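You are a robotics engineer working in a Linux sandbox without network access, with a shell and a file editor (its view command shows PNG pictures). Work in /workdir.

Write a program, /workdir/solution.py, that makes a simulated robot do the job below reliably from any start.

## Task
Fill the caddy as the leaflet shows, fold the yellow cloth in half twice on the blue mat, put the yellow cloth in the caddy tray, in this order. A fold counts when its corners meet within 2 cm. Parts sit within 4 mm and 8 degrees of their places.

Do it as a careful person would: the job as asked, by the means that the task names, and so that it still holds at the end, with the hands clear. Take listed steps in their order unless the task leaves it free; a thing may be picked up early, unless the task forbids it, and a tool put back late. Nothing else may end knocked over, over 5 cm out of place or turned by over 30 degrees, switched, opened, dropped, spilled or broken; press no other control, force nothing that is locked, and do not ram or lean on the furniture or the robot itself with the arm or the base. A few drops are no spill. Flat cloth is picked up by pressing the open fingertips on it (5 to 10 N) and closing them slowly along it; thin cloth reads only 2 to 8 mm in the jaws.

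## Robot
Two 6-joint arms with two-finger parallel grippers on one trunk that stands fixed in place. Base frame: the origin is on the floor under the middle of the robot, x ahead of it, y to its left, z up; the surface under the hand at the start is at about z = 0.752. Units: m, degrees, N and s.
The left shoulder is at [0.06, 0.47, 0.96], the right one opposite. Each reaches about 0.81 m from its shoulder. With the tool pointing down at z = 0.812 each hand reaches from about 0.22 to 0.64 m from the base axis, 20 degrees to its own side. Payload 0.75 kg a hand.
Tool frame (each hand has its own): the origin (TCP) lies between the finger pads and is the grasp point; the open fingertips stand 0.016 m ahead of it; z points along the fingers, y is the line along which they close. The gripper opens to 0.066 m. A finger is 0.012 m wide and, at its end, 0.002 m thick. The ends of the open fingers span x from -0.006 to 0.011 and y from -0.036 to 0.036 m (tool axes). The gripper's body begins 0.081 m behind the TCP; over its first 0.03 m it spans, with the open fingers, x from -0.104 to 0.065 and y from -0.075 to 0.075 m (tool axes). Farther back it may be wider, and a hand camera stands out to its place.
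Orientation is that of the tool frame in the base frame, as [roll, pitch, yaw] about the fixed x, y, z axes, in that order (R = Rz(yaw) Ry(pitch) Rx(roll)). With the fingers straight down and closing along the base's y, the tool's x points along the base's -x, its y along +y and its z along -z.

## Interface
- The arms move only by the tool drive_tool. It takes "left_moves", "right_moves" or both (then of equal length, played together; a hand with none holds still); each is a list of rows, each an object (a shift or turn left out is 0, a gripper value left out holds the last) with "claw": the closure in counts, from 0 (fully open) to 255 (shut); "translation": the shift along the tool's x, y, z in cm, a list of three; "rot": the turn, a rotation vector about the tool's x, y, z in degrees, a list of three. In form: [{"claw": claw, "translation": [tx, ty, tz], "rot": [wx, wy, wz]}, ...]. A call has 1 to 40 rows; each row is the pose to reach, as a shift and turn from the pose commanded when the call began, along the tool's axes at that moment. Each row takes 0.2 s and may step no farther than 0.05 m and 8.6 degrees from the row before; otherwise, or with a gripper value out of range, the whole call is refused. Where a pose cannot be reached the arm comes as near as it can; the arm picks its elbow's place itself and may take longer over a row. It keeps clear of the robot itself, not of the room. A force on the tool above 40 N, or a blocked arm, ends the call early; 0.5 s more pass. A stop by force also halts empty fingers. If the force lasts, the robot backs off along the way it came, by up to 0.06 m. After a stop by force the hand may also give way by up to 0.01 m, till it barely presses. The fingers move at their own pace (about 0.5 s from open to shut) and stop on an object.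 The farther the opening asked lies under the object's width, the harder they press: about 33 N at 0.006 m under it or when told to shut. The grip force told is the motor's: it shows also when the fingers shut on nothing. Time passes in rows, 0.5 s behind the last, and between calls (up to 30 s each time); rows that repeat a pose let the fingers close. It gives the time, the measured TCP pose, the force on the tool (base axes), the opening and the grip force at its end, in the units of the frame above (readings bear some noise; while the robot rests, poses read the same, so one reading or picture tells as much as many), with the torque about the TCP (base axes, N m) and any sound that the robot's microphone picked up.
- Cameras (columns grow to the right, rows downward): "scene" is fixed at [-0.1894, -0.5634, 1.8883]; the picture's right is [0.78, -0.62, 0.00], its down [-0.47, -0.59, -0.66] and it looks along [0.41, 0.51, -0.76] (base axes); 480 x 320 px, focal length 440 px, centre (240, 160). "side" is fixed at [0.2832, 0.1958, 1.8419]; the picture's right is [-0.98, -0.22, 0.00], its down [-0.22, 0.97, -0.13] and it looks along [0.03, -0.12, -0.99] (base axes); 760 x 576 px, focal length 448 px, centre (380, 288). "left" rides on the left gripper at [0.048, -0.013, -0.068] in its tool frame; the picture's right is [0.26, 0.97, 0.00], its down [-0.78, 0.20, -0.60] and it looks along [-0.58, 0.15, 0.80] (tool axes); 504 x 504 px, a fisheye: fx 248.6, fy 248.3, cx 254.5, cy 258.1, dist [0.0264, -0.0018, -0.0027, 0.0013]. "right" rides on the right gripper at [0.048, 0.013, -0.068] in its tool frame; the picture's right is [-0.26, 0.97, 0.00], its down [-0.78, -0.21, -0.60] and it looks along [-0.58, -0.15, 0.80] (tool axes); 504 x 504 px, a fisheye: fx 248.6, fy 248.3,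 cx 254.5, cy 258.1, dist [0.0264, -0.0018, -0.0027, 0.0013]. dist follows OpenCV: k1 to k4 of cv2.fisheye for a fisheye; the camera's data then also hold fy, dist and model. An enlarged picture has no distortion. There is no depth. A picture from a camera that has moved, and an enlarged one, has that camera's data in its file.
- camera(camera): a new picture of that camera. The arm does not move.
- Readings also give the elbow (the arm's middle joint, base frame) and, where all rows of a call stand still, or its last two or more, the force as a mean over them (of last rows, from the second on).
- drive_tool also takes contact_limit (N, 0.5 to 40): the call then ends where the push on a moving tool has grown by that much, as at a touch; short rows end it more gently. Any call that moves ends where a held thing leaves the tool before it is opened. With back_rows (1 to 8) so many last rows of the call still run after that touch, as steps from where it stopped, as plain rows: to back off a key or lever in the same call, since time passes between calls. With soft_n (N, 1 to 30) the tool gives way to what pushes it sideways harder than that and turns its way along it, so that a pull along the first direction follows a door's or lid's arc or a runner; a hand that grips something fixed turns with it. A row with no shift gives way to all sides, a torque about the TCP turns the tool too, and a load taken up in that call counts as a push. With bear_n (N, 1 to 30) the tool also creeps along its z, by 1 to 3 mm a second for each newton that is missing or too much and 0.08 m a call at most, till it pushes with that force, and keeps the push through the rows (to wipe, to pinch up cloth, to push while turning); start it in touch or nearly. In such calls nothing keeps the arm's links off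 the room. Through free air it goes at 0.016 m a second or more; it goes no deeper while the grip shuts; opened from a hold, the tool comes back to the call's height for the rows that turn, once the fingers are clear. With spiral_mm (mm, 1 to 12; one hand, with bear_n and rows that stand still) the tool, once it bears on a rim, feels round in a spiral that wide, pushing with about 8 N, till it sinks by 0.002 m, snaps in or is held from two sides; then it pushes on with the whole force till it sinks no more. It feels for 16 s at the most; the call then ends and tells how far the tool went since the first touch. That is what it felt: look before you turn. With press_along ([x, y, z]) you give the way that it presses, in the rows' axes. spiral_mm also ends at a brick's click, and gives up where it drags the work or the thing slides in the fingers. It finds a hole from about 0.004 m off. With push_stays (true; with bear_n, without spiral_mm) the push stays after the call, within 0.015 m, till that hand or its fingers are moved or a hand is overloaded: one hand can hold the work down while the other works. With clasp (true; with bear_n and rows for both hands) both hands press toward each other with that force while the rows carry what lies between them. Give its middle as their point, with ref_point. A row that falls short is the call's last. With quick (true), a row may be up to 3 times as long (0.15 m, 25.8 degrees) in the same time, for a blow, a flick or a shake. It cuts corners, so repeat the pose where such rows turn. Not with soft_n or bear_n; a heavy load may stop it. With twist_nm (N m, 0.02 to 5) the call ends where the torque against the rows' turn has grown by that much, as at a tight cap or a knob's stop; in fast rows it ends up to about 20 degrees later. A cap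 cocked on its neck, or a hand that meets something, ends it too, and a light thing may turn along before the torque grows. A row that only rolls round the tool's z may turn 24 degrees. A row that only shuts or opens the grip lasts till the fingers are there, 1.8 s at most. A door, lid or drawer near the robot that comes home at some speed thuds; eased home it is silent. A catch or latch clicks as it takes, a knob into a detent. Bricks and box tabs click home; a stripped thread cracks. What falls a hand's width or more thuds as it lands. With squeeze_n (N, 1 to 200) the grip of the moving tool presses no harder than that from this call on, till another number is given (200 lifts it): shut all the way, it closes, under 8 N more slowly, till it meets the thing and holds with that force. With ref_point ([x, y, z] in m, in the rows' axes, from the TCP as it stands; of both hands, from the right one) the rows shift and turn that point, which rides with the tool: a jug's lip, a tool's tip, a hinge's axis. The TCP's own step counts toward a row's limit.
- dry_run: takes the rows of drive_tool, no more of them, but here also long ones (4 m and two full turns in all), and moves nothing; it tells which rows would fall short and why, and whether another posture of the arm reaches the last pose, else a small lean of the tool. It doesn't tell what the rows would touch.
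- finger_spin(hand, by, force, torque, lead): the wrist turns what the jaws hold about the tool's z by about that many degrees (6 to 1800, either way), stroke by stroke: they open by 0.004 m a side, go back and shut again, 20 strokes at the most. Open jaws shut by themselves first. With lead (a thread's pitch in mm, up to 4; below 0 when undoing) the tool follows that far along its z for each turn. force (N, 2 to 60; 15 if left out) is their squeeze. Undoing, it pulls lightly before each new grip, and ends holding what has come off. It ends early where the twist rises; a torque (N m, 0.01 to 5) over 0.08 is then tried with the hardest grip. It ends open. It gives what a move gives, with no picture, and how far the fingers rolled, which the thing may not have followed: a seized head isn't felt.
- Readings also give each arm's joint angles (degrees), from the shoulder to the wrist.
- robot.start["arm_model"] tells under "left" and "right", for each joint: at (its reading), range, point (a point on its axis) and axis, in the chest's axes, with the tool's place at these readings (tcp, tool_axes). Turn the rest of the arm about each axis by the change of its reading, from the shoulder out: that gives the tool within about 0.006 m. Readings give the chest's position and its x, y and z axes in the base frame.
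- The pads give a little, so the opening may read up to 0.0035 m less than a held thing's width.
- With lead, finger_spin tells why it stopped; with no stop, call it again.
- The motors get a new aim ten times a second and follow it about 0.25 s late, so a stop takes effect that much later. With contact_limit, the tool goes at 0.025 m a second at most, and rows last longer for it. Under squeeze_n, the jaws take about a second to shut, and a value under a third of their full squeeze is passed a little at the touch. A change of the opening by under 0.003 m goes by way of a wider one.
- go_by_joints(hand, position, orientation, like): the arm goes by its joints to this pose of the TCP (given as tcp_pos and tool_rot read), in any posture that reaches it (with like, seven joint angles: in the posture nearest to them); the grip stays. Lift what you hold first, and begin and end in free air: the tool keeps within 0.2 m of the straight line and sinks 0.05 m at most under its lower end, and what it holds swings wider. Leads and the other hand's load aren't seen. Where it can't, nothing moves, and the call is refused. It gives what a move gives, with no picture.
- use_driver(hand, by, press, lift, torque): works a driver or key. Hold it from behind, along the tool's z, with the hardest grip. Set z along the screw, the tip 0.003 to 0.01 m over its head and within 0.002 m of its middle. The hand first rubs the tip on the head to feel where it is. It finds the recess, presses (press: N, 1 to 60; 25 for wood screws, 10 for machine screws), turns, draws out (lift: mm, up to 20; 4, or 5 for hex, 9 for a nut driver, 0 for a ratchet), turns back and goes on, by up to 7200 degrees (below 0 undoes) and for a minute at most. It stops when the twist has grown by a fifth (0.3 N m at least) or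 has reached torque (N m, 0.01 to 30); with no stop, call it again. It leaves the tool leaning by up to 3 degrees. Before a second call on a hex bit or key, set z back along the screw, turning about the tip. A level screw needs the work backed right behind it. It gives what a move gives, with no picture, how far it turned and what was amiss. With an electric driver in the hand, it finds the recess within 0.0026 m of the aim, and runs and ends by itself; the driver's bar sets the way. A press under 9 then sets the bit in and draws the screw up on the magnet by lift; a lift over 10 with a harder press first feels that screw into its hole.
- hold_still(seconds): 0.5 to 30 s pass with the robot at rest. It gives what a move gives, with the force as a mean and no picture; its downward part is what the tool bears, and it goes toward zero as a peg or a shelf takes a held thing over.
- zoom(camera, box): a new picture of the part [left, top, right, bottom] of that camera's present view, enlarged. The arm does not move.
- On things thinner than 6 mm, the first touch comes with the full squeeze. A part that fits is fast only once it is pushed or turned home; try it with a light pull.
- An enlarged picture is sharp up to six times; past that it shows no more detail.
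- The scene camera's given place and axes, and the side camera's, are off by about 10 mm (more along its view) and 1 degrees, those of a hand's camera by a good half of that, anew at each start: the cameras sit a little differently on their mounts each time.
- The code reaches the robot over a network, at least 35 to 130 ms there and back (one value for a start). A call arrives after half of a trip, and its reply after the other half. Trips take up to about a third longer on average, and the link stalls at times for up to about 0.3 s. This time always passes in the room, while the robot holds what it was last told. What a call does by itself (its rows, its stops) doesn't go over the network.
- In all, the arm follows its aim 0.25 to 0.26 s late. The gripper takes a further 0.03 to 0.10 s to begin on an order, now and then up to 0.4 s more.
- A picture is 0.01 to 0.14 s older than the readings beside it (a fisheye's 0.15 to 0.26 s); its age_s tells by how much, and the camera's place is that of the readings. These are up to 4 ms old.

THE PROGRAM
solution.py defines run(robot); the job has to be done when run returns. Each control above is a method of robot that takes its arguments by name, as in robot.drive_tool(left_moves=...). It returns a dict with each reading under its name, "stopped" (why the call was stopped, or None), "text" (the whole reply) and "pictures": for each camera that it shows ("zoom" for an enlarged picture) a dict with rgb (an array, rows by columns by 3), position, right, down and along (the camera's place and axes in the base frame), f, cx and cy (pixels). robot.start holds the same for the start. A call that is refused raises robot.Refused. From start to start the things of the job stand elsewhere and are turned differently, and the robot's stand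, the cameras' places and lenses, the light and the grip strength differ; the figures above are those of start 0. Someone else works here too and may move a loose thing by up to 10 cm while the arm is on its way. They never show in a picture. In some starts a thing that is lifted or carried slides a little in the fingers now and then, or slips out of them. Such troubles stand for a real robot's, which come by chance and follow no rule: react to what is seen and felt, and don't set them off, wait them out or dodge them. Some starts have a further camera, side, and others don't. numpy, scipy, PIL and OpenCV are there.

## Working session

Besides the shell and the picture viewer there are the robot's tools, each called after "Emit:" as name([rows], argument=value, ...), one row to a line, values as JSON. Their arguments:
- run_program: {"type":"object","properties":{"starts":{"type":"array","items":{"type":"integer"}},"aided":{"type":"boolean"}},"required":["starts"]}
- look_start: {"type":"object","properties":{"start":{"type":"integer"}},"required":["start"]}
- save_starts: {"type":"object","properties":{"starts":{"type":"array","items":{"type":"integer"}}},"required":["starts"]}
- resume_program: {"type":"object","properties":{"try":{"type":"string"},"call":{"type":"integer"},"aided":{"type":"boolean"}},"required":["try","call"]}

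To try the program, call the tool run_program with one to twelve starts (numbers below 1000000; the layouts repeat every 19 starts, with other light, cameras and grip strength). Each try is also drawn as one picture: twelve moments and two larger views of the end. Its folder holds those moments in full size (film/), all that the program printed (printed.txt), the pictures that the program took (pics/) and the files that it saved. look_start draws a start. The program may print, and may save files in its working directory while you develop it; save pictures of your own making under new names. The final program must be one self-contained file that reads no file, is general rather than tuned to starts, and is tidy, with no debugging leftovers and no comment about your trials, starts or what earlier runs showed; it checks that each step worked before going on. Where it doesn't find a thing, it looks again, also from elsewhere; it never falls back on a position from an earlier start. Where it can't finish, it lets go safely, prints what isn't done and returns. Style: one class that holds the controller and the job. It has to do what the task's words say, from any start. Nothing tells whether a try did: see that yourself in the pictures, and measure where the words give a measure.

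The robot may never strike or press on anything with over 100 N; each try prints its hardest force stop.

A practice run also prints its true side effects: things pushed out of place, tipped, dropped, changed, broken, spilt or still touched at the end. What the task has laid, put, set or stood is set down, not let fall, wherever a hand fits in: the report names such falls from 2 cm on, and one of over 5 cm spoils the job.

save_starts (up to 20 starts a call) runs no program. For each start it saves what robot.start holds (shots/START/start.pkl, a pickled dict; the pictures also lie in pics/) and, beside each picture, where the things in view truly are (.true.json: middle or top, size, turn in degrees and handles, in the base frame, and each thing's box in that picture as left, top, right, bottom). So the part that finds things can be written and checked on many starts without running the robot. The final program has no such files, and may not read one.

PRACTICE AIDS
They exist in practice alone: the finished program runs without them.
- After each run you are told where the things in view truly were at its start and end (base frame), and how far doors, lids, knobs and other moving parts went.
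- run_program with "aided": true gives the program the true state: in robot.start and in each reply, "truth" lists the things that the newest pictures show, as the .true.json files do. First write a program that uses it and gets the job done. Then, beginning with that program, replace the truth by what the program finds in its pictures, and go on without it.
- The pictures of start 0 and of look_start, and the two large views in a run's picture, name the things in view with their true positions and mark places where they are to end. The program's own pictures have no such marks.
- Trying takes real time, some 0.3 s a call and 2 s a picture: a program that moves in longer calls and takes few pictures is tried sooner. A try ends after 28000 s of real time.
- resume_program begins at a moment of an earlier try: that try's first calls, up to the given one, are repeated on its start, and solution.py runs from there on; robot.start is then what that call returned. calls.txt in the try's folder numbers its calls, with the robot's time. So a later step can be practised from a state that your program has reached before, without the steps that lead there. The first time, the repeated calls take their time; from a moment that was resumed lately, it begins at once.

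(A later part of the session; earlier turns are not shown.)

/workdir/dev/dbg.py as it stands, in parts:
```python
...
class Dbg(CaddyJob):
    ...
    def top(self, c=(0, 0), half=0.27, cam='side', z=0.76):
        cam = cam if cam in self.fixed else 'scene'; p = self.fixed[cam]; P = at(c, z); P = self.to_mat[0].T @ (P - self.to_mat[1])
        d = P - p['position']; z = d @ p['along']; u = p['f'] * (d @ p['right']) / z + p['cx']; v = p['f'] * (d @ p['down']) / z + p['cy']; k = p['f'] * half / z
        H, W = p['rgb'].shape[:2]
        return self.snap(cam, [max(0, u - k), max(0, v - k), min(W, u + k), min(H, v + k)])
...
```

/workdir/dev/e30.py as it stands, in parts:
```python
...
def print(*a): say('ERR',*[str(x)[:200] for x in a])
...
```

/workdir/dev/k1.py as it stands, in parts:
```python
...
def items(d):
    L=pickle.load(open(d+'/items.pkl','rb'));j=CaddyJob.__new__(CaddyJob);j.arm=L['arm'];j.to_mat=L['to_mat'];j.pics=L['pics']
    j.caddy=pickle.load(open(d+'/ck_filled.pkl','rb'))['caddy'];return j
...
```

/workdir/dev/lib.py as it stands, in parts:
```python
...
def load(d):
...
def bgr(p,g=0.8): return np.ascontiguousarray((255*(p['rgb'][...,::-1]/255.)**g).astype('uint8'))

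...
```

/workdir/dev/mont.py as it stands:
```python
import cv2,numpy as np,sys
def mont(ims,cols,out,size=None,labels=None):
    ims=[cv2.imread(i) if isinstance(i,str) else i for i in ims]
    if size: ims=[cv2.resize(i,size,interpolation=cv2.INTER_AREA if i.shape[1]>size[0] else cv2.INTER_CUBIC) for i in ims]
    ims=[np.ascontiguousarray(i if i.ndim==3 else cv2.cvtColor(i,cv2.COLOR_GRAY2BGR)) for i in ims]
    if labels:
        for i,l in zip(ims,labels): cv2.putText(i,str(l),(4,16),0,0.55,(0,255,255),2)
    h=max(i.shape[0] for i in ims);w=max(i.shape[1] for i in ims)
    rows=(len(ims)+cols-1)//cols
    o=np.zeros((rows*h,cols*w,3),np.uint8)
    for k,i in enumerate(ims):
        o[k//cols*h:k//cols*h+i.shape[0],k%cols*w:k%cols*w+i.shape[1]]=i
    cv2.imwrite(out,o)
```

Emit:
run_program(starts=[152,153,155,156,157,158,159,161,162,163,164,170], aided=true)

```text
start 152: the program ran to its end; ended at 912 s after 511 calls; force stops 0; side effects: none; picture: runs/040_start152/film.png
truly, at the start (base frame, m): screen mist bottle middle [0.328, 0.282, 0.806], turned -40.0 degrees; dusting brush middle [0.457, 0.287, 0.796], turned 64.0 degrees; swab box middle [0.379, 0.444, 0.79], turned 41.0 degrees; lens pen middle [0.291, 0.385, 0.796], turned -103.0 degrees; dropper bottle middle [0.282, 0.342, 0.793], turned -98.0 degrees; yellow cloth middle [0.582, 0.351, 0.767], its own corners [[0.47, 0.416, 0.751], [0.478, 0.311, 0.751], [0.663, 0.248, 0.751], [0.667, 0.454, 0.751]], 38% lying open; blue mat top [0.47, 0.04, 0.752], turned -90.0 degrees; caddy tray top [0.405, -0.27, 0.754], turned -90.0 degrees; cleaning caddy middle [0.433, -0.27, 0.767], turned -90.0 degrees
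truly, at the end (base frame, m): screen mist bottle middle [0.532, -0.195, 0.81], turned -101.0 degrees; dusting brush middle [0.532, -0.238, 0.8], turned 34.0 degrees; swab box middle [0.533, -0.28, 0.794], turned 1.0 degrees; lens pen middle [0.534, -0.317, 0.8], turned -71.0 degrees; dropper bottle middle [0.534, -0.351, 0.797], turned -107.0 degrees; yellow cloth middle [0.472, 0.066, 0.763], its own corners [[0.441, 0.124, 0.754], [0.498, -0.088, 0.77], [0.324, 0.014, 0.755], [0.52, 0.221, 0.753]], 45% lying open; blue mat top [0.47, 0.04, 0.752], turned -90.0 degrees; caddy tray top [0.404, -0.273, 0.754], turned -89.0 degrees; cleaning caddy middle [0.432, -0.273, 0.767], turned -89.0 degrees; leaflet middle [0.843, 0.029, 0.883], turned -97.0 degrees

start 153: the program ran to its end; ended at 819 s after 433 calls; force stops 0; side effects: none; picture: runs/040_start153/film.png
truly, at the start (base frame, m): screen mist bottle middle [0.451, 0.296, 0.806], turned -11.0 degrees; dusting brush middle [0.399, 0.148, 0.798], turned -103.0 degrees; swab box middle [0.361, 0.344, 0.79], turned 110.0 degrees; lens pen middle [0.292, 0.3, 0.796], turned -77.0 degrees; dropper bottle middle [0.359, 0.263, 0.793], turned -81.0 degrees; yellow cloth middle [0.555, 0.356, 0.767], its own corners [[0.454, 0.421, 0.751], [0.464, 0.313, 0.751], [0.621, 0.26, 0.751], [0.624, 0.382, 0.805]], 30% lying open; blue mat top [0.47, 0.04, 0.752], turned -90.0 degrees; caddy tray top [0.405, -0.27, 0.754], turned -90.0 degrees; cleaning caddy middle [0.433, -0.27, 0.767], turned -90.0 degrees
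truly, at the end (base frame, m): screen mist bottle middle [0.533, -0.195, 0.81], turned -70.0 degrees; dusting brush middle [0.533, -0.237, 0.8], turned -106.0 degrees; swab box middle [0.534, -0.277, 0.794], turned 0.0 degrees; lens pen middle [0.532, -0.315, 0.8], turned -78.0 degrees; dropper bottle middle [0.532, -0.351, 0.797], turned -110.0 degrees; yellow cloth middle [0.374, 0.094, 0.767], its own corners [[0.331, -0.018, 0.755], [0.339, 0.189, 0.758], [0.374, 0.021, 0.754], [0.439, 0.005, 0.774]], 26% lying open; blue mat top [0.47, 0.04, 0.752], turned -90.0 degrees; caddy tray top [0.405, -0.27, 0.754], turned -90.0 degrees; cleaning caddy middle [0.433, -0.27, 0.767], turned -90.0 degrees

start 155: the program ran to its end; ended at 814 s after 428 calls; force stops 0; side effects: none; picture: runs/040_start155/film.png
truly, at the start (base frame, m): screen mist bottle middle [0.319, 0.275, 0.806], turned 108.0 degrees; dusting brush middle [0.279, 0.461, 0.796], turned -12.0 degrees; swab box middle [0.307, 0.341, 0.79], turned 126.0 degrees; lens pen middle [0.364, 0.424, 0.796], turned -70.0 degrees; dropper bottle middle [0.374, 0.321, 0.793], turned -69.0 degrees; yellow cloth middle [0.585, 0.385, 0.767], its own corners [[0.476, 0.425, 0.757], [0.505, 0.346, 0.751], [0.647, 0.308, 0.751], [0.627, 0.471, 0.769]], 32% lying open; blue mat top [0.47, 0.04, 0.752], turned -90.0 degrees; caddy tray top [0.405, -0.27, 0.754], turned -90.0 degrees; cleaning caddy middle [0.433, -0.27, 0.767], turned -90.0 degrees
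truly, at the end (base frame, m): screen mist bottle middle [0.533, -0.194, 0.81], turned 63.0 degrees; dusting brush middle [0.532, -0.237, 0.8], turned -73.0 degrees; swab box middle [0.533, -0.277, 0.794], turned 90.0 degrees; lens pen middle [0.532, -0.315, 0.8], turned -81.0 degrees; dropper bottle middle [0.533, -0.351, 0.797], turned -96.0 degrees; yellow cloth middle [0.465, 0.074, 0.76], its own corners [[0.325, 0.026, 0.764], [0.463, 0.265, 0.755], [0.369, 0.084, 0.755], [0.521, -0.09, 0.766]], 49% lying open; blue mat top [0.47, 0.04, 0.752], turned -90.0 degrees; caddy tray top [0.405, -0.27, 0.754], turned -90.0 degrees; cleaning caddy middle [0.433, -0.27, 0.767], turned -90.0 degrees

start 156: the program ran to its end; ended at 932 s after 497 calls; force stops 0; side effects: none; picture: runs/040_start156/film.png
truly, at the start (base frame, m): screen mist bottle middle [0.397, 0.139, 0.808], turned -129.0 degrees; dusting brush middle [0.408, 0.43, 0.796], turned 9.0 degrees; swab box middle [0.342, 0.28, 0.79], turned -170.0 degrees; lens pen middle [0.348, 0.427, 0.796], turned -99.0 degrees; dropper bottle middle [0.309, 0.351, 0.793], turned 77.0 degrees; yellow cloth middle [0.568, 0.377, 0.768], its own corners [[0.455, 0.386, 0.757], [0.493, 0.346, 0.751], [0.641, 0.327, 0.751], [0.588, 0.479, 0.774]], 28% lying open; blue mat top [0.47, 0.04, 0.752], turned -90.0 degrees; caddy tray top [0.405, -0.27, 0.754], turned -90.0 degrees; cleaning caddy middle [0.433, -0.27, 0.767], turned -90.0 degrees
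truly, at the end (base frame, m): screen mist bottle middle [0.533, -0.194, 0.81], turned -174.0 degrees; dusting brush middle [0.532, -0.237, 0.8], turned -51.0 degrees; swab box middle [0.532, -0.278, 0.794], turned 90.0 degrees; lens pen middle [0.532, -0.315, 0.8], turned -113.0 degrees; dropper bottle middle [0.533, -0.35, 0.797], turned 47.0 degrees; yellow cloth middle [0.404, -0.279, 0.761], its own corners [[0.335, -0.214, 0.759], [0.364, -0.194, 0.762], [0.333, -0.232, 0.762], [0.373, -0.236, 0.758]], 27% lying open; blue mat top [0.47, 0.04, 0.752], turned -90.0 degrees; caddy tray top [0.405, -0.271, 0.754], turned -90.0 degrees; cleaning caddy middle [0.433, -0.271, 0.767], turned -90.0 degrees

start 157: the program ran to its end; ended at 801 s after 423 calls; force stops 0; side effects: none; picture: runs/040_start157/film.png
truly, at the start (base frame, m): screen mist bottle middle [0.352, 0.346, 0.806], turned 40.0 degrees; dusting brush middle [0.432, 0.201, 0.798], turned 20.0 degrees; swab box middle [0.32, 0.443, 0.79], turned 56.0 degrees; lens pen middle [0.459, 0.452, 0.796], turned -94.0 degrees; dropper bottle middle [0.412, 0.281, 0.793], turned 120.0 degrees; yellow cloth middle [0.546, 0.358, 0.771], its own corners [[0.448, 0.422, 0.761], [0.464, 0.307, 0.751], [0.607, 0.245, 0.751], [0.543, 0.381, 0.806]], 27% lying open; blue mat top [0.47, 0.04, 0.752], turned -90.0 degrees; caddy tray top [0.405, -0.27, 0.754], turned -90.0 degrees; cleaning caddy middle [0.433, -0.27, 0.767], turned -90.0 degrees
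truly, at the end (base frame, m): screen mist bottle middle [0.532, -0.194, 0.81], turned -21.0 degrees; dusting brush middle [0.533, -0.238, 0.8], turned -12.0 degrees; swab box middle [0.532, -0.279, 0.794], turned -1.0 degrees; lens pen middle [0.532, -0.316, 0.8], turned -126.0 degrees; dropper bottle middle [0.531, -0.35, 0.797], turned 90.0 degrees; yellow cloth middle [0.449, 0.116, 0.763], its own corners [[0.307, 0.177, 0.768], [0.449, -0.058, 0.761], [0.497, 0.142, 0.759], [0.54, 0.198, 0.753]], 49% lying open; blue mat top [0.47, 0.04, 0.752], turned -90.0 degrees; caddy tray top [0.405, -0.27, 0.754], turned -90.0 degrees; cleaning caddy middle [0.433, -0.27, 0.767], turned -90.0 degrees

start 158: the program ran to its end; ended at 958 s after 512 calls; force stops 0; side effects: none; picture: runs/040_start158/film.png
truly, at the start (base frame, m): screen mist bottle middle [0.437, 0.314, 0.806], turned 14.0 degrees; dusting brush middle [0.35, 0.344, 0.796], turned 71.0 degrees; swab box middle [0.427, 0.429, 0.79], turned -172.0 degrees; lens pen middle [0.49, 0.274, 0.796], turned -92.0 degrees; dropper bottle middle [0.278, 0.436, 0.793], turned -10.0 degrees; yellow cloth middle [0.563, 0.367, 0.765], its own corners [[0.469, 0.422, 0.751], [0.485, 0.322, 0.751], [0.628, 0.254, 0.751], [0.522, 0.437, 0.754]], 27% lying open; blue mat top [0.47, 0.04, 0.752], turned -90.0 degrees; caddy tray top [0.405, -0.27, 0.754], turned -90.0 degrees; cleaning caddy middle [0.433, -0.27, 0.767], turned -90.0 degrees
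truly, at the end (base frame, m): screen mist bottle middle [0.531, -0.194, 0.81], turned -47.0 degrees; dusting brush middle [0.532, -0.237, 0.8], turned 40.0 degrees; swab box middle [0.533, -0.277, 0.794], turned 90.0 degrees; lens pen middle [0.532, -0.316, 0.8], turned -91.0 degrees; dropper bottle middle [0.533, -0.35, 0.797], turned -55.0 degrees; yellow cloth middle [0.401, 0.071, 0.765], its own corners [[0.422, 0.073, 0.804], [0.333, 0.077, 0.754], [0.387, 0.114, 0.753], [0.325, 0.046, 0.765]], 19% lying open; blue mat top [0.47, 0.04, 0.752], turned -90.0 degrees; caddy tray top [0.404, -0.27, 0.754], turned -90.0 degrees; cleaning caddy middle [0.432, -0.27, 0.767], turned -90.0 degrees

start 159: the program ran to its end; ended at 929 s after 524 calls; force stops 0; side effects: none; picture: runs/040_start159/film.png
truly, at the start (base frame, m): screen mist bottle middle [0.328, 0.137, 0.808], turned -43.0 degrees; dusting brush middle [0.274, 0.294, 0.796], turned -72.0 degrees; swab box middle [0.334, 0.259, 0.79], turned -111.0 degrees; lens pen middle [0.464, 0.374, 0.796], turned -89.0 degrees; dropper bottle middle [0.396, 0.298, 0.793], turned 156.0 degrees; yellow cloth middle [0.565, 0.364, 0.767], its own corners [[0.459, 0.415, 0.759], [0.502, 0.349, 0.751], [0.641, 0.293, 0.751], [0.637, 0.472, 0.751]], 27% lying open; blue mat top [0.47, 0.04, 0.752], turned -90.0 degrees; caddy tray top [0.405, -0.27, 0.754], turned -90.0 degrees; cleaning caddy middle [0.433, -0.27, 0.767], turned -90.0 degrees
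truly, at the end (base frame, m): screen mist bottle middle [0.533, -0.186, 0.806], turned -69.0 degrees; dusting brush middle [0.531, -0.232, 0.8], turned -72.0 degrees; swab box middle [0.535, -0.312, 0.794], turned -179.0 degrees; lens pen middle [0.536, -0.349, 0.8], turned -97.0 degrees; dropper bottle middle [0.537, -0.383, 0.797], turned 129.0 degrees; yellow cloth middle [0.493, 0.105, 0.762], its own corners [[0.463, 0.216, 0.76], [0.437, 0.131, 0.767], [0.492, -0.09, 0.759], [0.396, 0.077, 0.76]], 34% lying open; blue mat top [0.47, 0.04, 0.752], turned -90.0 degrees; caddy tray top [0.407, -0.308, 0.754], turned -88.0 degrees; cleaning caddy middle [0.435, -0.307, 0.767], turned -88.0 degrees; leaflet middle [0.869, -0.003, 0.883], turned -99.0 degrees

start 161: the program ran to its end; ended at 851 s after 425 calls; force stops 0; side effects: none; picture: runs/040_start161/film.png
truly, at the start (base frame, m): screen mist bottle middle [0.329, 0.314, 0.806], turned 25.0 degrees; dusting brush middle [0.288, 0.4, 0.796], turned -148.0 degrees; swab box middle [0.272, 0.264, 0.79], turned 23.0 degrees; lens pen middle [0.276, 0.343, 0.796], turned -79.0 degrees; dropper bottle middle [0.355, 0.259, 0.793], turned 159.0 degrees; yellow cloth middle [0.568, 0.346, 0.768], its own corners [[0.46, 0.405, 0.753], [0.487, 0.303, 0.751], [0.605, 0.237, 0.751], [0.634, 0.371, 0.788]], 29% lying open; blue mat top [0.47, 0.04, 0.752], turned -90.0 degrees; caddy tray top [0.405, -0.27, 0.754], turned -90.0 degrees; cleaning caddy middle [0.433, -0.27, 0.767], turned -90.0 degrees
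truly, at the end (base frame, m): screen mist bottle middle [0.532, -0.193, 0.81], turned -21.0 degrees; dusting brush middle [0.532, -0.238, 0.8], turned -149.0 degrees; swab box middle [0.533, -0.279, 0.794], turned 0.0 degrees; lens pen middle [0.532, -0.316, 0.8], turned -78.0 degrees; dropper bottle middle [0.532, -0.35, 0.797], turned 130.0 degrees; yellow cloth middle [0.496, 0.053, 0.762], its own corners [[0.49, 0.213, 0.761], [0.546, -0.05, 0.78], [0.449, -0.113, 0.783], [0.423, 0.105, 0.763]], 33% lying open; blue mat top [0.47, 0.04, 0.752], turned -90.0 degrees; caddy tray top [0.405, -0.27, 0.754], turned -90.0 degrees; cleaning caddy middle [0.433, -0.27, 0.767], turned -90.0 degrees; leaflet middle [0.853, 0.04, 0.883], turned -94.0 degrees

start 162: the program ran to its end; ended at 875 s after 490 calls; force stops 0; side effects: none; picture: runs/040_start162/film.png
truly, at the start (base frame, m): screen mist bottle middle [0.403, 0.138, 0.808], turned -22.0 degrees; dusting brush middle [0.422, 0.327, 0.796], turned 44.0 degrees; swab box middle [0.335, 0.204, 0.792], turned -7.0 degrees; lens pen middle [0.332, 0.379, 0.796], turned -97.0 degrees; dropper bottle middle [0.283, 0.397, 0.793], turned 42.0 degrees; yellow cloth middle [0.556, 0.401, 0.768], its own corners [[0.439, 0.462, 0.751], [0.469, 0.364, 0.751], [0.645, 0.335, 0.751], [0.61, 0.493, 0.751]], 33% lying open; blue mat top [0.47, 0.09, 0.752], turned -90.0 degrees; caddy tray top [0.405, -0.22, 0.754], turned -90.0 degrees; cleaning caddy middle [0.433, -0.22, 0.767], turned -90.0 degrees
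truly, at the end (base frame, m): screen mist bottle middle [0.532, -0.145, 0.81], turned -67.0 degrees; dusting brush middle [0.532, -0.188, 0.8], turned -1.0 degrees; swab box middle [0.532, -0.229, 0.794], turned -91.0 degrees; lens pen middle [0.532, -0.266, 0.8], turned -111.0 degrees; dropper bottle middle [0.533, -0.301, 0.797], turned 12.0 degrees; yellow cloth middle [0.408, -0.23, 0.759], its own corners [[0.329, -0.16, 0.76], [0.352, -0.19, 0.774], [0.355, -0.145, 0.755], [0.326, -0.163, 0.76]], 29% lying open; blue mat top [0.47, 0.09, 0.752], turned -90.0 degrees; caddy tray top [0.405, -0.221, 0.754], turned -90.0 degrees; cleaning caddy middle [0.433, -0.221, 0.767], turned -90.0 degrees

start 163: the program ran to its end; ended at 840 s after 460 calls; force stops 1, the hardest at 40 N; side effects: none; picture: runs/040_start163/film.png
truly, at the start (base frame, m): screen mist bottle middle [0.392, 0.364, 0.806], turned -75.0 degrees; dusting brush middle [0.398, 0.25, 0.796], turned 111.0 degrees; swab box middle [0.37, 0.425, 0.79], turned -139.0 degrees; lens pen middle [0.278, 0.266, 0.796], turned -86.0 degrees; dropper bottle middle [0.353, 0.07, 0.795], turned -131.0 degrees; yellow cloth middle [0.51, 0.315, 0.771], its own corners [[0.427, 0.397, 0.751], [0.447, 0.278, 0.751], [0.562, 0.232, 0.751], [0.518, 0.426, 0.756]], 24% lying open; blue mat top [0.42, -0.01, 0.752], turned -90.0 degrees; caddy tray top [0.355, -0.32, 0.754], turned -90.0 degrees; cleaning caddy middle [0.383, -0.32, 0.767], turned -90.0 degrees
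truly, at the end (base frame, m): screen mist bottle middle [0.484, -0.244, 0.81], turned -135.0 degrees; dusting brush middle [0.484, -0.287, 0.8], turned 94.0 degrees; swab box middle [0.482, -0.327, 0.794], turned 180.0 degrees; lens pen middle [0.483, -0.364, 0.8], turned -72.0 degrees; dropper bottle middle [0.482, -0.4, 0.797], turned -131.0 degrees; yellow cloth middle [0.432, 0.01, 0.761], its own corners [[0.406, -0.113, 0.789], [0.294, 0.021, 0.756], [0.481, 0.167, 0.755], [0.448, -0.112, 0.774]], 43% lying open; blue mat top [0.42, -0.01, 0.752], turned -90.0 degrees; caddy tray top [0.355, -0.32, 0.754], turned -90.0 degrees; cleaning caddy middle [0.383, -0.32, 0.767], turned -90.0 degrees; leaflet middle [0.81, -0.082, 0.883], turned -107.0 degrees

start 164: the program ran to its end; ended at 918 s after 480 calls; force stops 0; side effects: none; picture: runs/040_start164/film.png
truly, at the start (base frame, m): screen mist bottle middle [0.416, 0.318, 0.806], turned -24.0 degrees; dusting brush middle [0.297, 0.367, 0.796], turned 112.0 degrees; swab box middle [0.29, 0.263, 0.79], turned 45.0 degrees; lens pen middle [0.397, 0.414, 0.796], turned -84.0 degrees; dropper bottle middle [0.339, 0.253, 0.793], turned -88.0 degrees; yellow cloth middle [0.555, 0.346, 0.768], its own corners [[0.446, 0.408, 0.751], [0.489, 0.307, 0.751], [0.615, 0.236, 0.751], [0.535, 0.403, 0.789]], 30% lying open; blue mat top [0.47, 0.04, 0.752], turned -90.0 degrees; caddy tray top [0.405, -0.27, 0.754], turned -90.0 degrees; cleaning caddy middle [0.433, -0.27, 0.767], turned -90.0 degrees
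truly, at the end (base frame, m): screen mist bottle middle [0.533, -0.194, 0.81], turned -85.0 degrees; dusting brush middle [0.533, -0.237, 0.8], turned 81.0 degrees; swab box middle [0.533, -0.278, 0.794], turned 1.0 degrees; lens pen middle [0.532, -0.315, 0.8], turned -98.0 degrees; dropper bottle middle [0.532, -0.35, 0.797], turned -102.0 degrees; yellow cloth middle [0.353, 0.067, 0.77], its own corners [[0.465, 0.055, 0.753], [0.335, 0.162, 0.753], [0.302, 0.135, 0.776], [0.379, -0.048, 0.754]], 30% lying open; blue mat top [0.47, 0.04, 0.752], turned -90.0 degrees; caddy tray top [0.405, -0.27, 0.754], turned -90.0 degrees; cleaning caddy middle [0.433, -0.27, 0.767], turned -90.0 degrees

start 170: the program ran to its end; ended at 854 s after 447 calls; force stops 0; side effects: none; picture: runs/040_start170/film.png
truly, at the start (base frame, m): screen mist bottle middle [0.467, 0.236, 0.808], turned 46.0 degrees; dusting brush middle [0.317, 0.398, 0.796], turned 86.0 degrees; swab box middle [0.289, 0.506, 0.79], turned 117.0 degrees; lens pen middle [0.34, 0.5, 0.796], turned -83.0 degrees; dropper bottle middle [0.372, 0.375, 0.793], turned -39.0 degrees; yellow cloth middle [0.508, 0.421, 0.769], its own corners [[0.395, 0.459, 0.757], [0.431, 0.383, 0.751], [0.56, 0.335, 0.751], [0.571, 0.525, 0.751]], 34% lying open; blue mat top [0.42, 0.09, 0.752], turned -90.0 degrees; caddy tray top [0.355, -0.22, 0.754], turned -90.0 degrees; cleaning caddy middle [0.383, -0.22, 0.767], turned -90.0 degrees
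truly, at the end (base frame, m): screen mist bottle middle [0.483, -0.144, 0.81], turned -1.0 degrees; dusting brush middle [0.482, -0.187, 0.8], turned 38.0 degrees; swab box middle [0.482, -0.228, 0.794], turned 0.0 degrees; lens pen middle [0.483, -0.264, 0.8], turned -114.0 degrees; dropper bottle middle [0.482, -0.3, 0.797], turned -83.0 degrees; yellow cloth middle [0.405, 0.164, 0.757], its own corners [[0.484, 0.015, 0.753], [0.284, 0.04, 0.761], [0.329, 0.308, 0.765], [0.428, 0.266, 0.765]], 63% lying open; blue mat top [0.42, 0.09, 0.752], turned -90.0 degrees; caddy tray top [0.355, -0.22, 0.754], turned -90.0 degrees; cleaning caddy middle [0.383, -0.22, 0.767], turned -90.0 degrees; leaflet middle [0.793, 0.108, 0.883], turned -85.0 degrees
```

```bash
cd /workdir; python3 dev/s.py 040 all 40 | grep -v "^ *pat\|^ *$" | cut -c1-210 | grep -v "^ side_ends\|^ check" | head -90
```

```text
== 152 P0 0.012 0.06 0.001 0.0003
 L18 DRAW L17 R18 s269 held[170,110] trail[103,95] x[-32,-87] fl[3.5,0.4]  p6 
 L24 R18 s269 held[104,97] trail[101,106] x[-139,-151] fl[0.3,0.2] FOLD p11  d[5,14]
 peek0 _b
 peek0 _c
 peek0 _d
 fold_again d[8,15,17,29,29,44]
 shots0 pat d[8,15,17,29,29,44]
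 shots0 side_ends[[-156.0,-118.0],[-4.0,-121.0]] R28 peek0 _a
 peek0 _d
 stow d[14,16,18,28,33,43]
 shots0 pat d[14,16,18,28,33,43]
 shots0 end d[14,16,18,28,33,43]
 R23 fetchNone L26 STOP( the held thin) Rx7 R27 s264 held[138,132] trail[86,105] x[5,19] fl[7.6,1.9]  p51 
 L18 R23 s270 held[137,109] trail[84,107] x[17,22] fl[1.1,0.8]  p57 
 Lx1 L15 hang295 R21 s270 TimeoutError
== 153 P1 0.012 0.06 0.006 0.0003
 L25 DRAW STOP( the held thin) Lx0 L14 R24 !the cloth slipped or caught put_cloth_down
 L27 hang331 Rx0 STOP( the held thin) Rx0 R19 s305 L19 DRAW L22 R19 s262 held[138,84] trail[104,129] x[-132,-124] fl[1.1,0.8]  p20 
 L17 R18 s266 held[99,130] trail[102,88] x[-150,-143] fl[0.8,0.7] FOLD p25  d[2,17]
 L19 !the hands would meet put_cloth_down
 TimeoutError
== 155 P2 0.012 0.06 0.001 0.001
 L31 DRAW STOP( the held thin) Lx1 Lx7 L17 R29 s270 held[171,127] trail[106,87] x[-55,-61] fl[6.3,0.7]  p9 
 L22 R21 s269 held[105,94] trail[101,99] x[-137,-148] fl[0.4,0.3] FOLD p14  d[4,12]
 L15 R27 !the hands would meet put_cloth_down
 L24 R22 s212 STOP( the arm was b) !the cloth slipped or caught put_cloth_down
 L19 hang394 R22 s334 Lx1 Lx0 L21 DRAW TimeoutError
== 156 P0 0.03 0.06 0.006 0.001
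 L18 DRAW STOP( the held thin) Lx0 L32 R22 s210 !the cloth slipped or caught put_cloth_down
 L22 hang311 R17 s283 L19 DRAW L18 R26 s260 held[109,132] trail[113,120] x[-145,-140] fl[1.2,2.1]  p19 
 L18 R17 s252 held[129,86] trail[97,116] x[-140,-144] fl[1.8,0.3]  p24 
 L21 R22 s268 held[93,110] trail[98,104] x[-160,-136] fl[0.5,0.4] FOLD p29  d[6,15]
 peek0 _b
 peek0 _c
 peek0 _d
 fold_again d[2,32,34,35,39,40]
 shots0 pat d[4,32,34,35,39,42]
 shots0 side_ends[[-164.0,-107.0],[-15.0,-86.0]] R26 peek0 _a
 peek0 _d
 stow d[18,36,38,43,43,48]
 shots0 pat d[18,35,40,43,44,49]
 shots0 end d[18,35,40,43,44,49]
 TimeoutError
== 157 P1 0.03 0.06 0.001 0.0003
 L17 DRAW L21 R18 s269 held[176,117] trail[112,37] x[-8,-18] fl[3.1,3.8]  p6 
 L26 R20 s274 held[95,94] trail[52,105] x[-16,12] fl[4.8,3.9]  p11 
 L37 hang309 R17 s283 L26 DRAW L33 Rx658 Rx658 Rx658 !a corner of the cloth could not be t put_cloth_down
 L25 R28 s263 held[102,112] trail[101,110] x[26,16] fl[12.6,0.6]  p32 
 L31 hang300 R17 s268 L20 DRAW TimeoutError
== 158 P2 0.03 0.06 0.006 0.0003
 L15 DRAW L15 R17 s263 held[91,122] trail[109,93] x[-143,-139] fl[4.6,0.5]  p7 
 L16 R17 s267 held[104,91] trail[102,111] x[-146,-154] fl[0.5,0.2] FOLD p12  d[5,10]
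 peek0 _b
 peek0 _c
 peek0 _d
 fold_again d[6,82,84,135,208,212]
 L17 !the hands would meet put_cloth_down
 L17 hang337 R26 s309 L17 DRAW L21 R20 s249 held[118,148] trail[112,107] x[-145,-142] fl[2.5,0.7]  p42 
 L20 R16 s263 held[120,101] trail[97,124] x[-119,-148] fl[0.6,0.6] FOLD p47  d[2,15]
 peek0 _b
 peek0 _c
 peek0 _d
 fold_again d[22,70,90,148,155,215]
 L11 !the hands would meet put_cloth_down
 TimeoutError
== 159 P0 0.012 0.068 0.006 0.001
 L22 DRAW L18 hang382 R23 s322 L18 DRAW L30 R19 s264 held[121,138] trail[102,102] x[-88,-109] fl[2.4,0.2]  p15 
 L15 R18 s269 held[100,95] trail[95,115] x[-141,-152] fl[0.4,0.4] FOLD p20  d[6,17]
 peek0 _b
 peek0 _c
 peek0 _d
 fold_again d[10,15,15,19,21,22]
 shots0 pat d[8,9,10,12,13,14]
 shots0 side_ends[[-160.0,-106.0],[-9.0,-107.0]] R80 peek0 _a
 peek0 _d
 stow d[6,6,9,24,27,28]
 shots0 pat d[6,6,8,23,26,27]
 shots0 end d[6,6,8,23,26,27]
 R19 fetchNone L22 hang345 R18 s319 TimeoutError
== 161 P1 0.012 0.068 0.001 0.001
 L30 DRAW L27 R21 s271 held[145,106] trail[105,99] x[-59,-120] fl[5.0,0.3]  p6 
 L18 R18 s270 held[104,97] trail[90,102] x[-139,-158] fl[0.4,0.6] FOLD p11  d[10,13]
 L18 !the hands would meet put_cloth_down
 L25 hang380 R29 s320 L16 DRAW L38 R18 s253 held[80,108] trail[111,85] x[33,-70] fl[6.0,0.8]  p32 
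 L27 R20 s271 held[135,77] trail[87,114] x[7,12] fl[1.8,5.7]  p38 
 TimeoutError
== 162 P2 0.012 0.068 0.006 0.0003
 Lx0 L22 DRAW L15 R27 s261 held[112,135] trail[48,101] x[29,-28] fl[9.1,2.1]  p7 
 L17 Rx655 Rx655 Rx655 !a corner of the cloth could not be t put_cloth_down
```

```bash
cd /workdir && python3 dev/c.py 040 | grep -v "put_cl\|spread\|draw_o\|   end" | cut -c1-130; grep -h "felt" runs/040_*/out.txt | sed 's/.*tilt., //' | cut -c1-70 | head -0; for d in runs/040_*; do echo -n "${d: -3} "; grep "felt" $d/out.txt | sed "s/.*tilt., [0-9]*, //; s/'//g; s/) p.*//" | tr '\n' '|'; echo; done
```

```text
== 152 P0 0.012 0.06 0.001 0.0003
  fold_o L (2,-4,2) R (-13,4,2); pat L (1,-6,2) R (-15,3,2)
   fold_a (-13,-26,0) (2,15,3) (0,-1,8) max 43
   pat    (-13,-26,0) (2,15,3) (0,-1,8) max 43
   stow   (-15,-23,0) (6,15,0) (-4,-16,6) max 43
   pat    (-15,-23,0) (6,15,0) (-4,-16,6) max 43
== 153 P1 0.012 0.06 0.006 0.0003
  fold_o L (-15,-7,1) R (0,-2,1); pat L (-20,-9,0) R (-2,-3,1)
  ! the cloth is not where it was
  ! the hands would meet
== 155 P2 0.012 0.06 0.001 0.001
  fold_o L (1,-3,2) R (-1,5,11); pat L (-3,-4,0) R (-5,0,5)
  ! the cloth is not where it was
  ! the hands would meet
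  ! the cloth slipped or caught
== 156 P0 0.03 0.06 0.006 0.001
  fold_o L (-10,-5,10) R (3,5,2); pat L (-12,-3,7) R (3,5,2)
   fold_a (-25,-20,2) (12,-33,1) (-26,-22,3) max 39
   pat    (-25,-20,0) (12,-33,1) (-28,-20,2) max 42
   stow   (-29,-21,-4) (9,-42,-4) (-29,-38,1) max 47
   pat    (-29,-20,-3) (9,-42,-4) (-31,-38,0) max 49
== 157 P1 0.03 0.06 0.001 0.0003
== 158 P2 0.03 0.06 0.006 0.0003
  fold_o L (3,-4,2) R (-2,0,10); pat L (2,-5,2) R (-6,-1,5)
 fold_a L (-51,-67,0) R (71,196,0)
  ! the hands would meet
  fold_o L (-12,3,8) R (0,0,2); pat L (-17,3,5) R (-6,0,1)
 fold_a L (-53,-46,3) R (10,147,-6)
  ! the hands would meet
== 159 P0 0.012 0.068 0.006 0.001
  fold_o L (2,-5,2) R (0,5,16); pat L (-2,1,-1) R (-10,2,5)
   fold_a (-3,-10,0) (0,7,13) (8,-5,17) max 21
   pat    (-7,-7,0) (-5,6,4) (3,-4,6) max 13
   stow   (-3,-5,0) (1,0,6) (4,-27,6) max 27
   pat    (-3,-5,0) (0,0,6) (3,-26,6) max 26
== 161 P1 0.012 0.068 0.001 0.001
  fold_o L (-8,2,6) R (-10,5,6); pat L (-10,4,5) R (-11,4,4)
  ! the cloth is not where it was
  ! the hands would meet
== 162 P2 0.012 0.068 0.006 0.0003
  fold_o L (-1,-4,11) R (-5,2,9); pat L (-9,2,6) R (-24,7,5)
   fold_a (-25,-23,8) (-22,-1,7) (6,-27,24) max 41
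   pat    (-28,-20,5) (-24,1,2) (0,-20,21) max 37
   stow   (-28,-20,7) (-26,-15,7) (-3,-45,19) max 48
   pat    (-29,-18,5) (-26,-15,5) (-3,-45,19) max 48
== 163 P0 0.03 0.068 0.001 0.0003
  fold_o L (-6,-2,10) R (-3,-3,3); pat L (-6,-2,8) R (-4,-3,0)
   fold_a (-24,-23,1) (-17,-3,1) (-20,-31,14) max 39
   pat    (-24,-24,2) (-21,-4,0) (-21,-30,9) max 37
   stow   (-26,-21,1) (-15,-2,1) (-25,-39,9) max 47
   pat    (-26,-21,1) (-17,-1,1) (-26,-39,7) max 47
  ! a corner of the cloth could not be taken
== 164 P1 0.03 0.068 0.006 0.001
  fold_o L (11,16,0) R (14,8,0); pat L (8,18,0) R (16,6,0)
  ! the cloth is not where it was
  ! the hands would meet
  fold_o L (-49,-39,4) R (10,-31,2); pat L (-50,-39,3) R (7,-31,0)
 fold_a L (-66,-85,4) R (52,125,2)
  ! the hands would meet
== 170 P2 0.03 0.068 0.001 0.001
152 0.0024, 29.0, slip, 11.9, felt, [0.8, 2.4]|0.0028, 28.8, slip, 15.1, felt, [0.9, 5.8]|
153 0.0023, 32.8, slip, 10.8, felt, [1.2, 3.4]|
155 0.0018, 32.9, slip, 6.9, felt, [0.5, 2.3]|
156 0.0022, 10.8, slip, 11.7, felt, [0.3, 1.9]|0.0026, 28.2, slip, 13.7, felt, [0.3, 5.3]|
157 
158 0.0029, 5.7, slip, 10.8, felt, [1.0, 2.6]|0.0019, 32.9, slip, 12.0, felt, [0.8, 2.4]|
159 0.003, 5.7, slip, 9.1, felt, [0.6, 2.4]|0.008, 29.2, slip, 12.3, felt, [0.7, 5.9]|
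161 0.0019, 23.8, slip, 12.4, felt, [-0.1, 1.6]|
162 0.0019, 26.2, slip, 9.5, felt, [0.4, 2.5]|0.0081, 23.6, slip, 14.3, felt, [0.3, 5.2]|
163 0.0021, 33.0, slip, 13.8, felt, [1.0, 2.8]|0.003, 7.2, slip, 15.4, felt, [0.9, 5.5]|
164 0.0014, 32.5, slip, 11.0, felt, [1.0, 2.5]|0.0016, 23.4, slip, 14.6, felt, [1.0, 2.7]|
170 
```

```bash
cd /workdir && python3 - <<'E'
import re,glob,numpy as np
R={}
for d in sorted(glob.glob('runs/040_*')):
    for l in open(d+'/out.txt'):
        m=re.search(r"scoop (\w+) -> (\(.*\)) p",l)
        if m and 'felt' not in l:
            v=eval(m[2]);R.setdefault((m[1],v[0]),[]).append((v[8],v[5]*1000,v[2]))
for k,v in R.items():
    v=np.array(v);print(k,len(v),'slip pct',np.percentile(v[:,0],[5,25,50,75,95]).round(1),'gap',np.percentile(v[:,1],[5,50,95]).round(1))
v=np.array(R['left',True]+R['right',True])
for a in range(-180,180,45):
    s=v[(v[:,2]>=a)&(v[:,2]<a+45)];print(a,len(s),np.median(s[:,0]) if len(s) else '',end=' | ')
E
echo; python3 dev/s.py 040 162,163,164,170 40 | grep -v "^ *pat\|^ *$\|peek0\|shots0\|^ side_ends\|^ check" | cut -c1-190; cat > dev/p2.py <<'E'
from lib import *
import re
# p2.py size run:start:tag:nth:cam,...
S=int(sys.argv[1]);ims=[];lab=[];cache={}
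for w in sys.argv[2].split(','):
    r,s,t,n,c=w.split(':');d=f'runs/{int(r):03d}_start{s}'
    if d not in cache: cache[d]=pickle.load(open(d+'/log.pkl','rb'))['pics'],open(d+'/out.txt').read()
    L,T=cache[d];i=int(re.findall(r'(?:peek|shots) %s -> 0 p(\d+)'%t,T)[int(n)])+int(c);im=bgr(L[i])
    g=cv2.cvtColor(im,cv2.COLOR_BGR2LAB);g[...,0]=cv2.createCLAHE(2,(2,2)).apply(g[...,0]);im=cv2.cvtColor(g,cv2.COLOR_LAB2BGR)
    if len(t)==1: im=im[::-1,::-1] if c=='0' else im[20:340,92:412]
    ims.append(cv2.resize(im,(S,S),interpolation=cv2.INTER_AREA));lab.append(f'{s}/{t}{i}')
mont(ims,min(len(ims),1600//S),'v/a.png',labels=lab)
E
python3 dev/p2.py 260 40:152:a:0:0,40:152:a:0:1,40:152:d:0:0,40:159:a:0:0,40:159:a:0:1,40:159:d:0:0,40:163:a:0:0,40:163:a:0:1,40:163:d:0:0,40:156:a:0:0,40:156:a:0:1,40:156:d:0:0,40:152:a:1:0,40:152:a:1:1,40:159:a:1:0,40:159:a:1:1,39:139:a:-1:0,39:139:a:-1:1
```

```text
('left', True) 88 slip pct [ 2.4  5.1  6.3  7.3 10.4] gap [1.5 1.9 3.3]
('right', True) 58 slip pct [2.3 4.  5.2 6.1 8.6] gap [1.7 2.1 2.8]
('right', False) 9 slip pct [3.3 3.6 4.  7.3 7.3] gap [ 0.  65.5 65.8]
('left', False) 14 slip pct [3.4 4.5 5.5 6.4 8.4] gap [0.  0.1 0.8]
-180 0  | -135 3 6.2 | -90 18 6.1 | -45 39 6.4 | 0 41 5.4 | 45 39 5.4 | 90 5 11.1 | 135 1 5.1 | 
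== 162 P2 0.012 0.068 0.006 0.0003
 Lx0 L22 DRAW L15 R27 s261 held[112,135] trail[48,101] x[29,-28] fl[9.1,2.1]  p7 
 L17 Rx655 Rx655 Rx655 !a corner of the cloth could not be t put_cloth_down
 L18 hang364 R24 s337 L18 DRAW L15 R25 s263 held[113,82] trail[118,101] x[-141,-155] fl[9.0,0.6]  p27 
 L24 R18 s262 held[127,95] trail[99,98] x[-144,-149] fl[0.7,0.3] FOLD p32  d[10,12]
 fold_again d[22,23,35,35,37,42]
 stow d[5,31,35,37,40,49]
 TimeoutError
== 163 P0 0.03 0.068 0.001 0.0003
 L26 DRAW L17 R25 s238 held[95,132] trail[106,100] x[-148,-136] fl[4.1,0.3]  p7 
 L18 R17 s265 held[102,95] trail[102,103] x[-140,-156] fl[0.4,1.2]  p12 
 L19 R21 s239 held[102,119] trail[126,105] x[-152,-145] fl[0.9,0.7] FOLD p17  d[5,12]
 fold_again d[16,17,21,31,33,40]
 stow d[15,20,22,33,39,47]
 R33 fetchNone Lx0 Lx1 Lx9 !a corner of the cloth could not be t put_cloth_down
 L11 R26 s233 held[116,103] trail[158,104] x[-34,4] fl[8.4,1.9]  p60 
 TimeoutError
== 164 P1 0.03 0.068 0.006 0.001
 Lx1 L38 DRAW L16 R22 s268 held[95,130] trail[109,107] x[-151,-158] fl[5.4,0.3]  p7 
 L19 R20 s267 held[105,98] trail[95,91] x[-143,-147] fl[0.3,0.5] FOLD p12  d[16,19]
 STOP( the held thin) Lx0 STOP( the held thin) Lx3 L23 !the hands would meet put_cloth_down
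 L22 hang360 R24 s334 L18 DRAW L18 R17 s260 held[109,106] trail[101,98] x[-148,-143] fl[1.1,0.3] FOLD p35  d[33,63]
 fold_again d[68,99,108,135,140,230]
 L19 !the hands would meet put_cloth_down
 TimeoutError
== 170 P2 0.03 0.068 0.001 0.001
 L25 DRAW L17 R27 s265 STOP( the held thin) !the cloth slipped or caught put_cloth_down
 L28 hang333 R18 s308 L21 DRAW L20 !the right hand was held up put_cloth_down
 L43 R21 s212 held[166,140] trail[125,70] x[-13,7] fl[11.4,2.7]  p22 
 L19 hang355 R27 s264 L16 DRAW L23 R17 s212 held[162,99] trail[94,77] x[-96,-137] fl[8.2,1.0]  p37 
 TimeoutError
```

View /workdir/v/a.png

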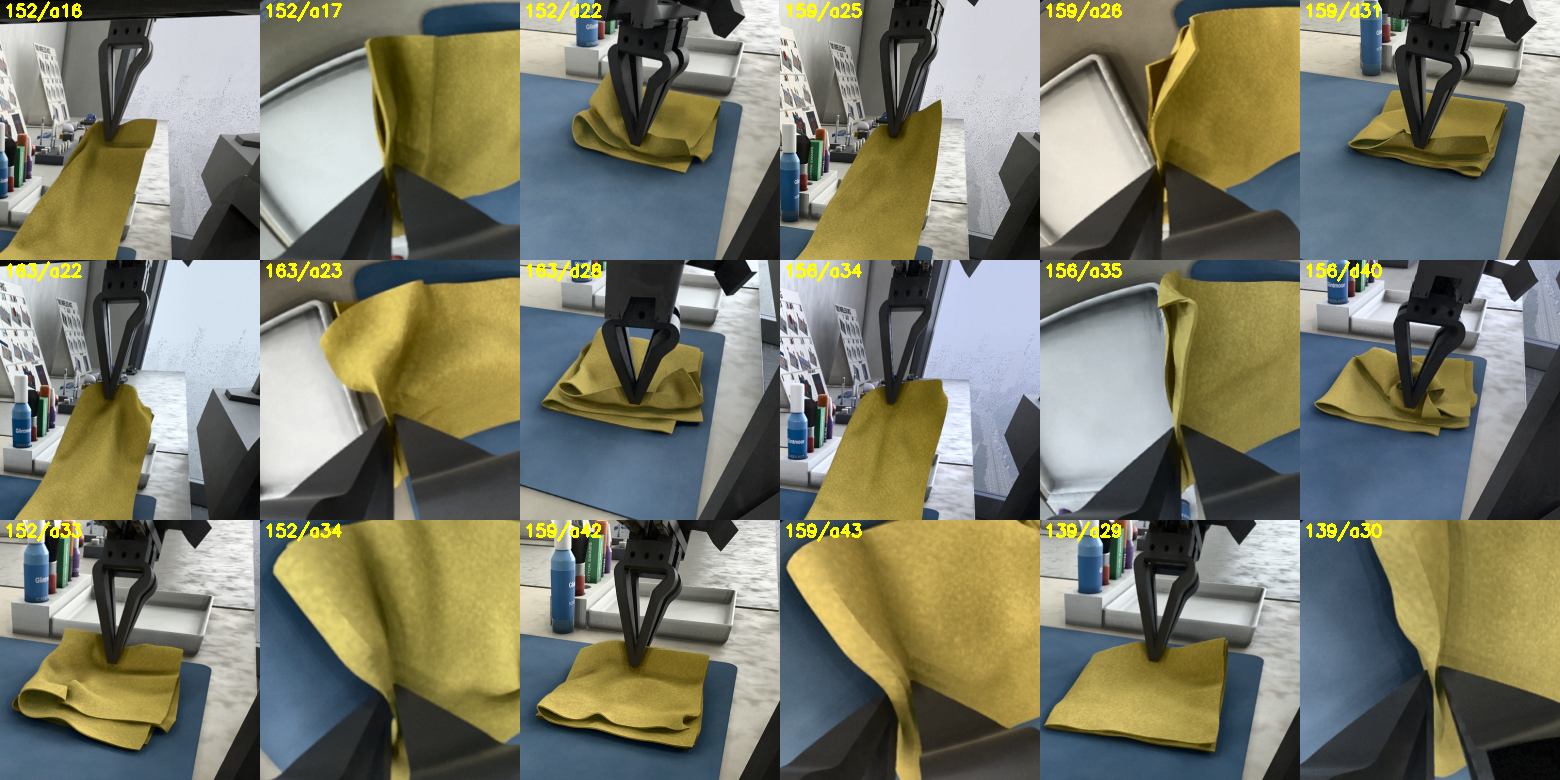

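```bash
cd /workdir
grep -h "CHECKPOINT" runs/03[1-4]_*/out.txt | head -30 | tr '\n' ';'; echo; ls runs/031_start2 runs/033_*; grep -B3 "CHECKPOINT fold1" runs/031_start2/out.txt | cut -c1-200; T=$(grep "CHECKPOINT fold1" runs/031_start2/out.txt | awk '{print $3}'); grep " $T s hold" runs/031_start2/calls.txt; for s in 152 158 159; do grep -n "cloth pat" runs/040_start$s/out.txt | head -1 | cut -c1-150; grep -m1 "side_ends right" runs/040_start$s/out.txt| cut -c1-80; done
```

```text
CHECKPOINT fold1 489.5;CHECKPOINT fold2 516.9;CHECKPOINT laid 451.9;CHECKPOINT filled 375.0;CHECKPOINT filled 502.9;CHECKPOINT filled 407.4;CHECKPOINT filled 480.9;CHECKPOINT fold1_2 700.3;CHECKPOINT fold2_2 730.5;CHECKPOINT filled 380.4;CHECKPOINT fold1_3 711.6;CHECKPOINT fold2_3 743.8;CHECKPOINT filled 336.2;CHECKPOINT filled 366.7;CHECKPOINT filled 443.9;
runs/031_start2:
calls.txt
ck_fold1.pkl
ck_fold2.pkl
film
film.png
log.pkl
out.txt
pics
printed.txt
solution.py

runs/033_start2:
calls.txt
film
film.png
log.pkl
out.txt
pics
printed.txt
solution.py
cloth  pic 3 [[-128, -129, 763], [-119, 142, 778], [-138, 150, 753], [-161, -138, 753]] sides [272.  32. 289.  36.] 0.49 0.778
[array([-124.2,  137.8,  759.6]), array([-127.8, -127.1,  760.4])]
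cloth  pic 7 [[-150, -135, 760], [-140, 149, 767], [-137, 150, 753], [-161, -138, 753]] sides [284.  14. 289.  13.] 0.51 0.767
CHECKPOINT fold1 489.5
284 489.5 s hold_still
84:  cloth pat [[-141, 176, 753], [-152, -116, 754], [-167, -113, 756], [-140, 170, 755]] d [292, 290, 6, 15, 286, 284] 0.49 0.777
 559.4 side_ends right -> [[-165.0, -112.0], [-15.0, -118.0]] p14
84:  cloth pat [[-148, 174, 753], [-158, -114, 753], [-164, -115, 758], [-146, 169, 755]] d [288, 290, 6, 8, 283, 285] 0.5 0.766
 553.9 side_ends right -> [[-163.0, -114.0], [-13.0, -120.0]] p15
96:  cloth pat [[-142, 181, 754], [-151, -106, 753], [-161, -104, 758], [-144, 182, 753]] d [287, 286, 2, 11, 288, 286] 0.51 0.768
 725.8 side_ends right -> [[-161.0, -102.0], [-12.0, -114.0]] p23
```

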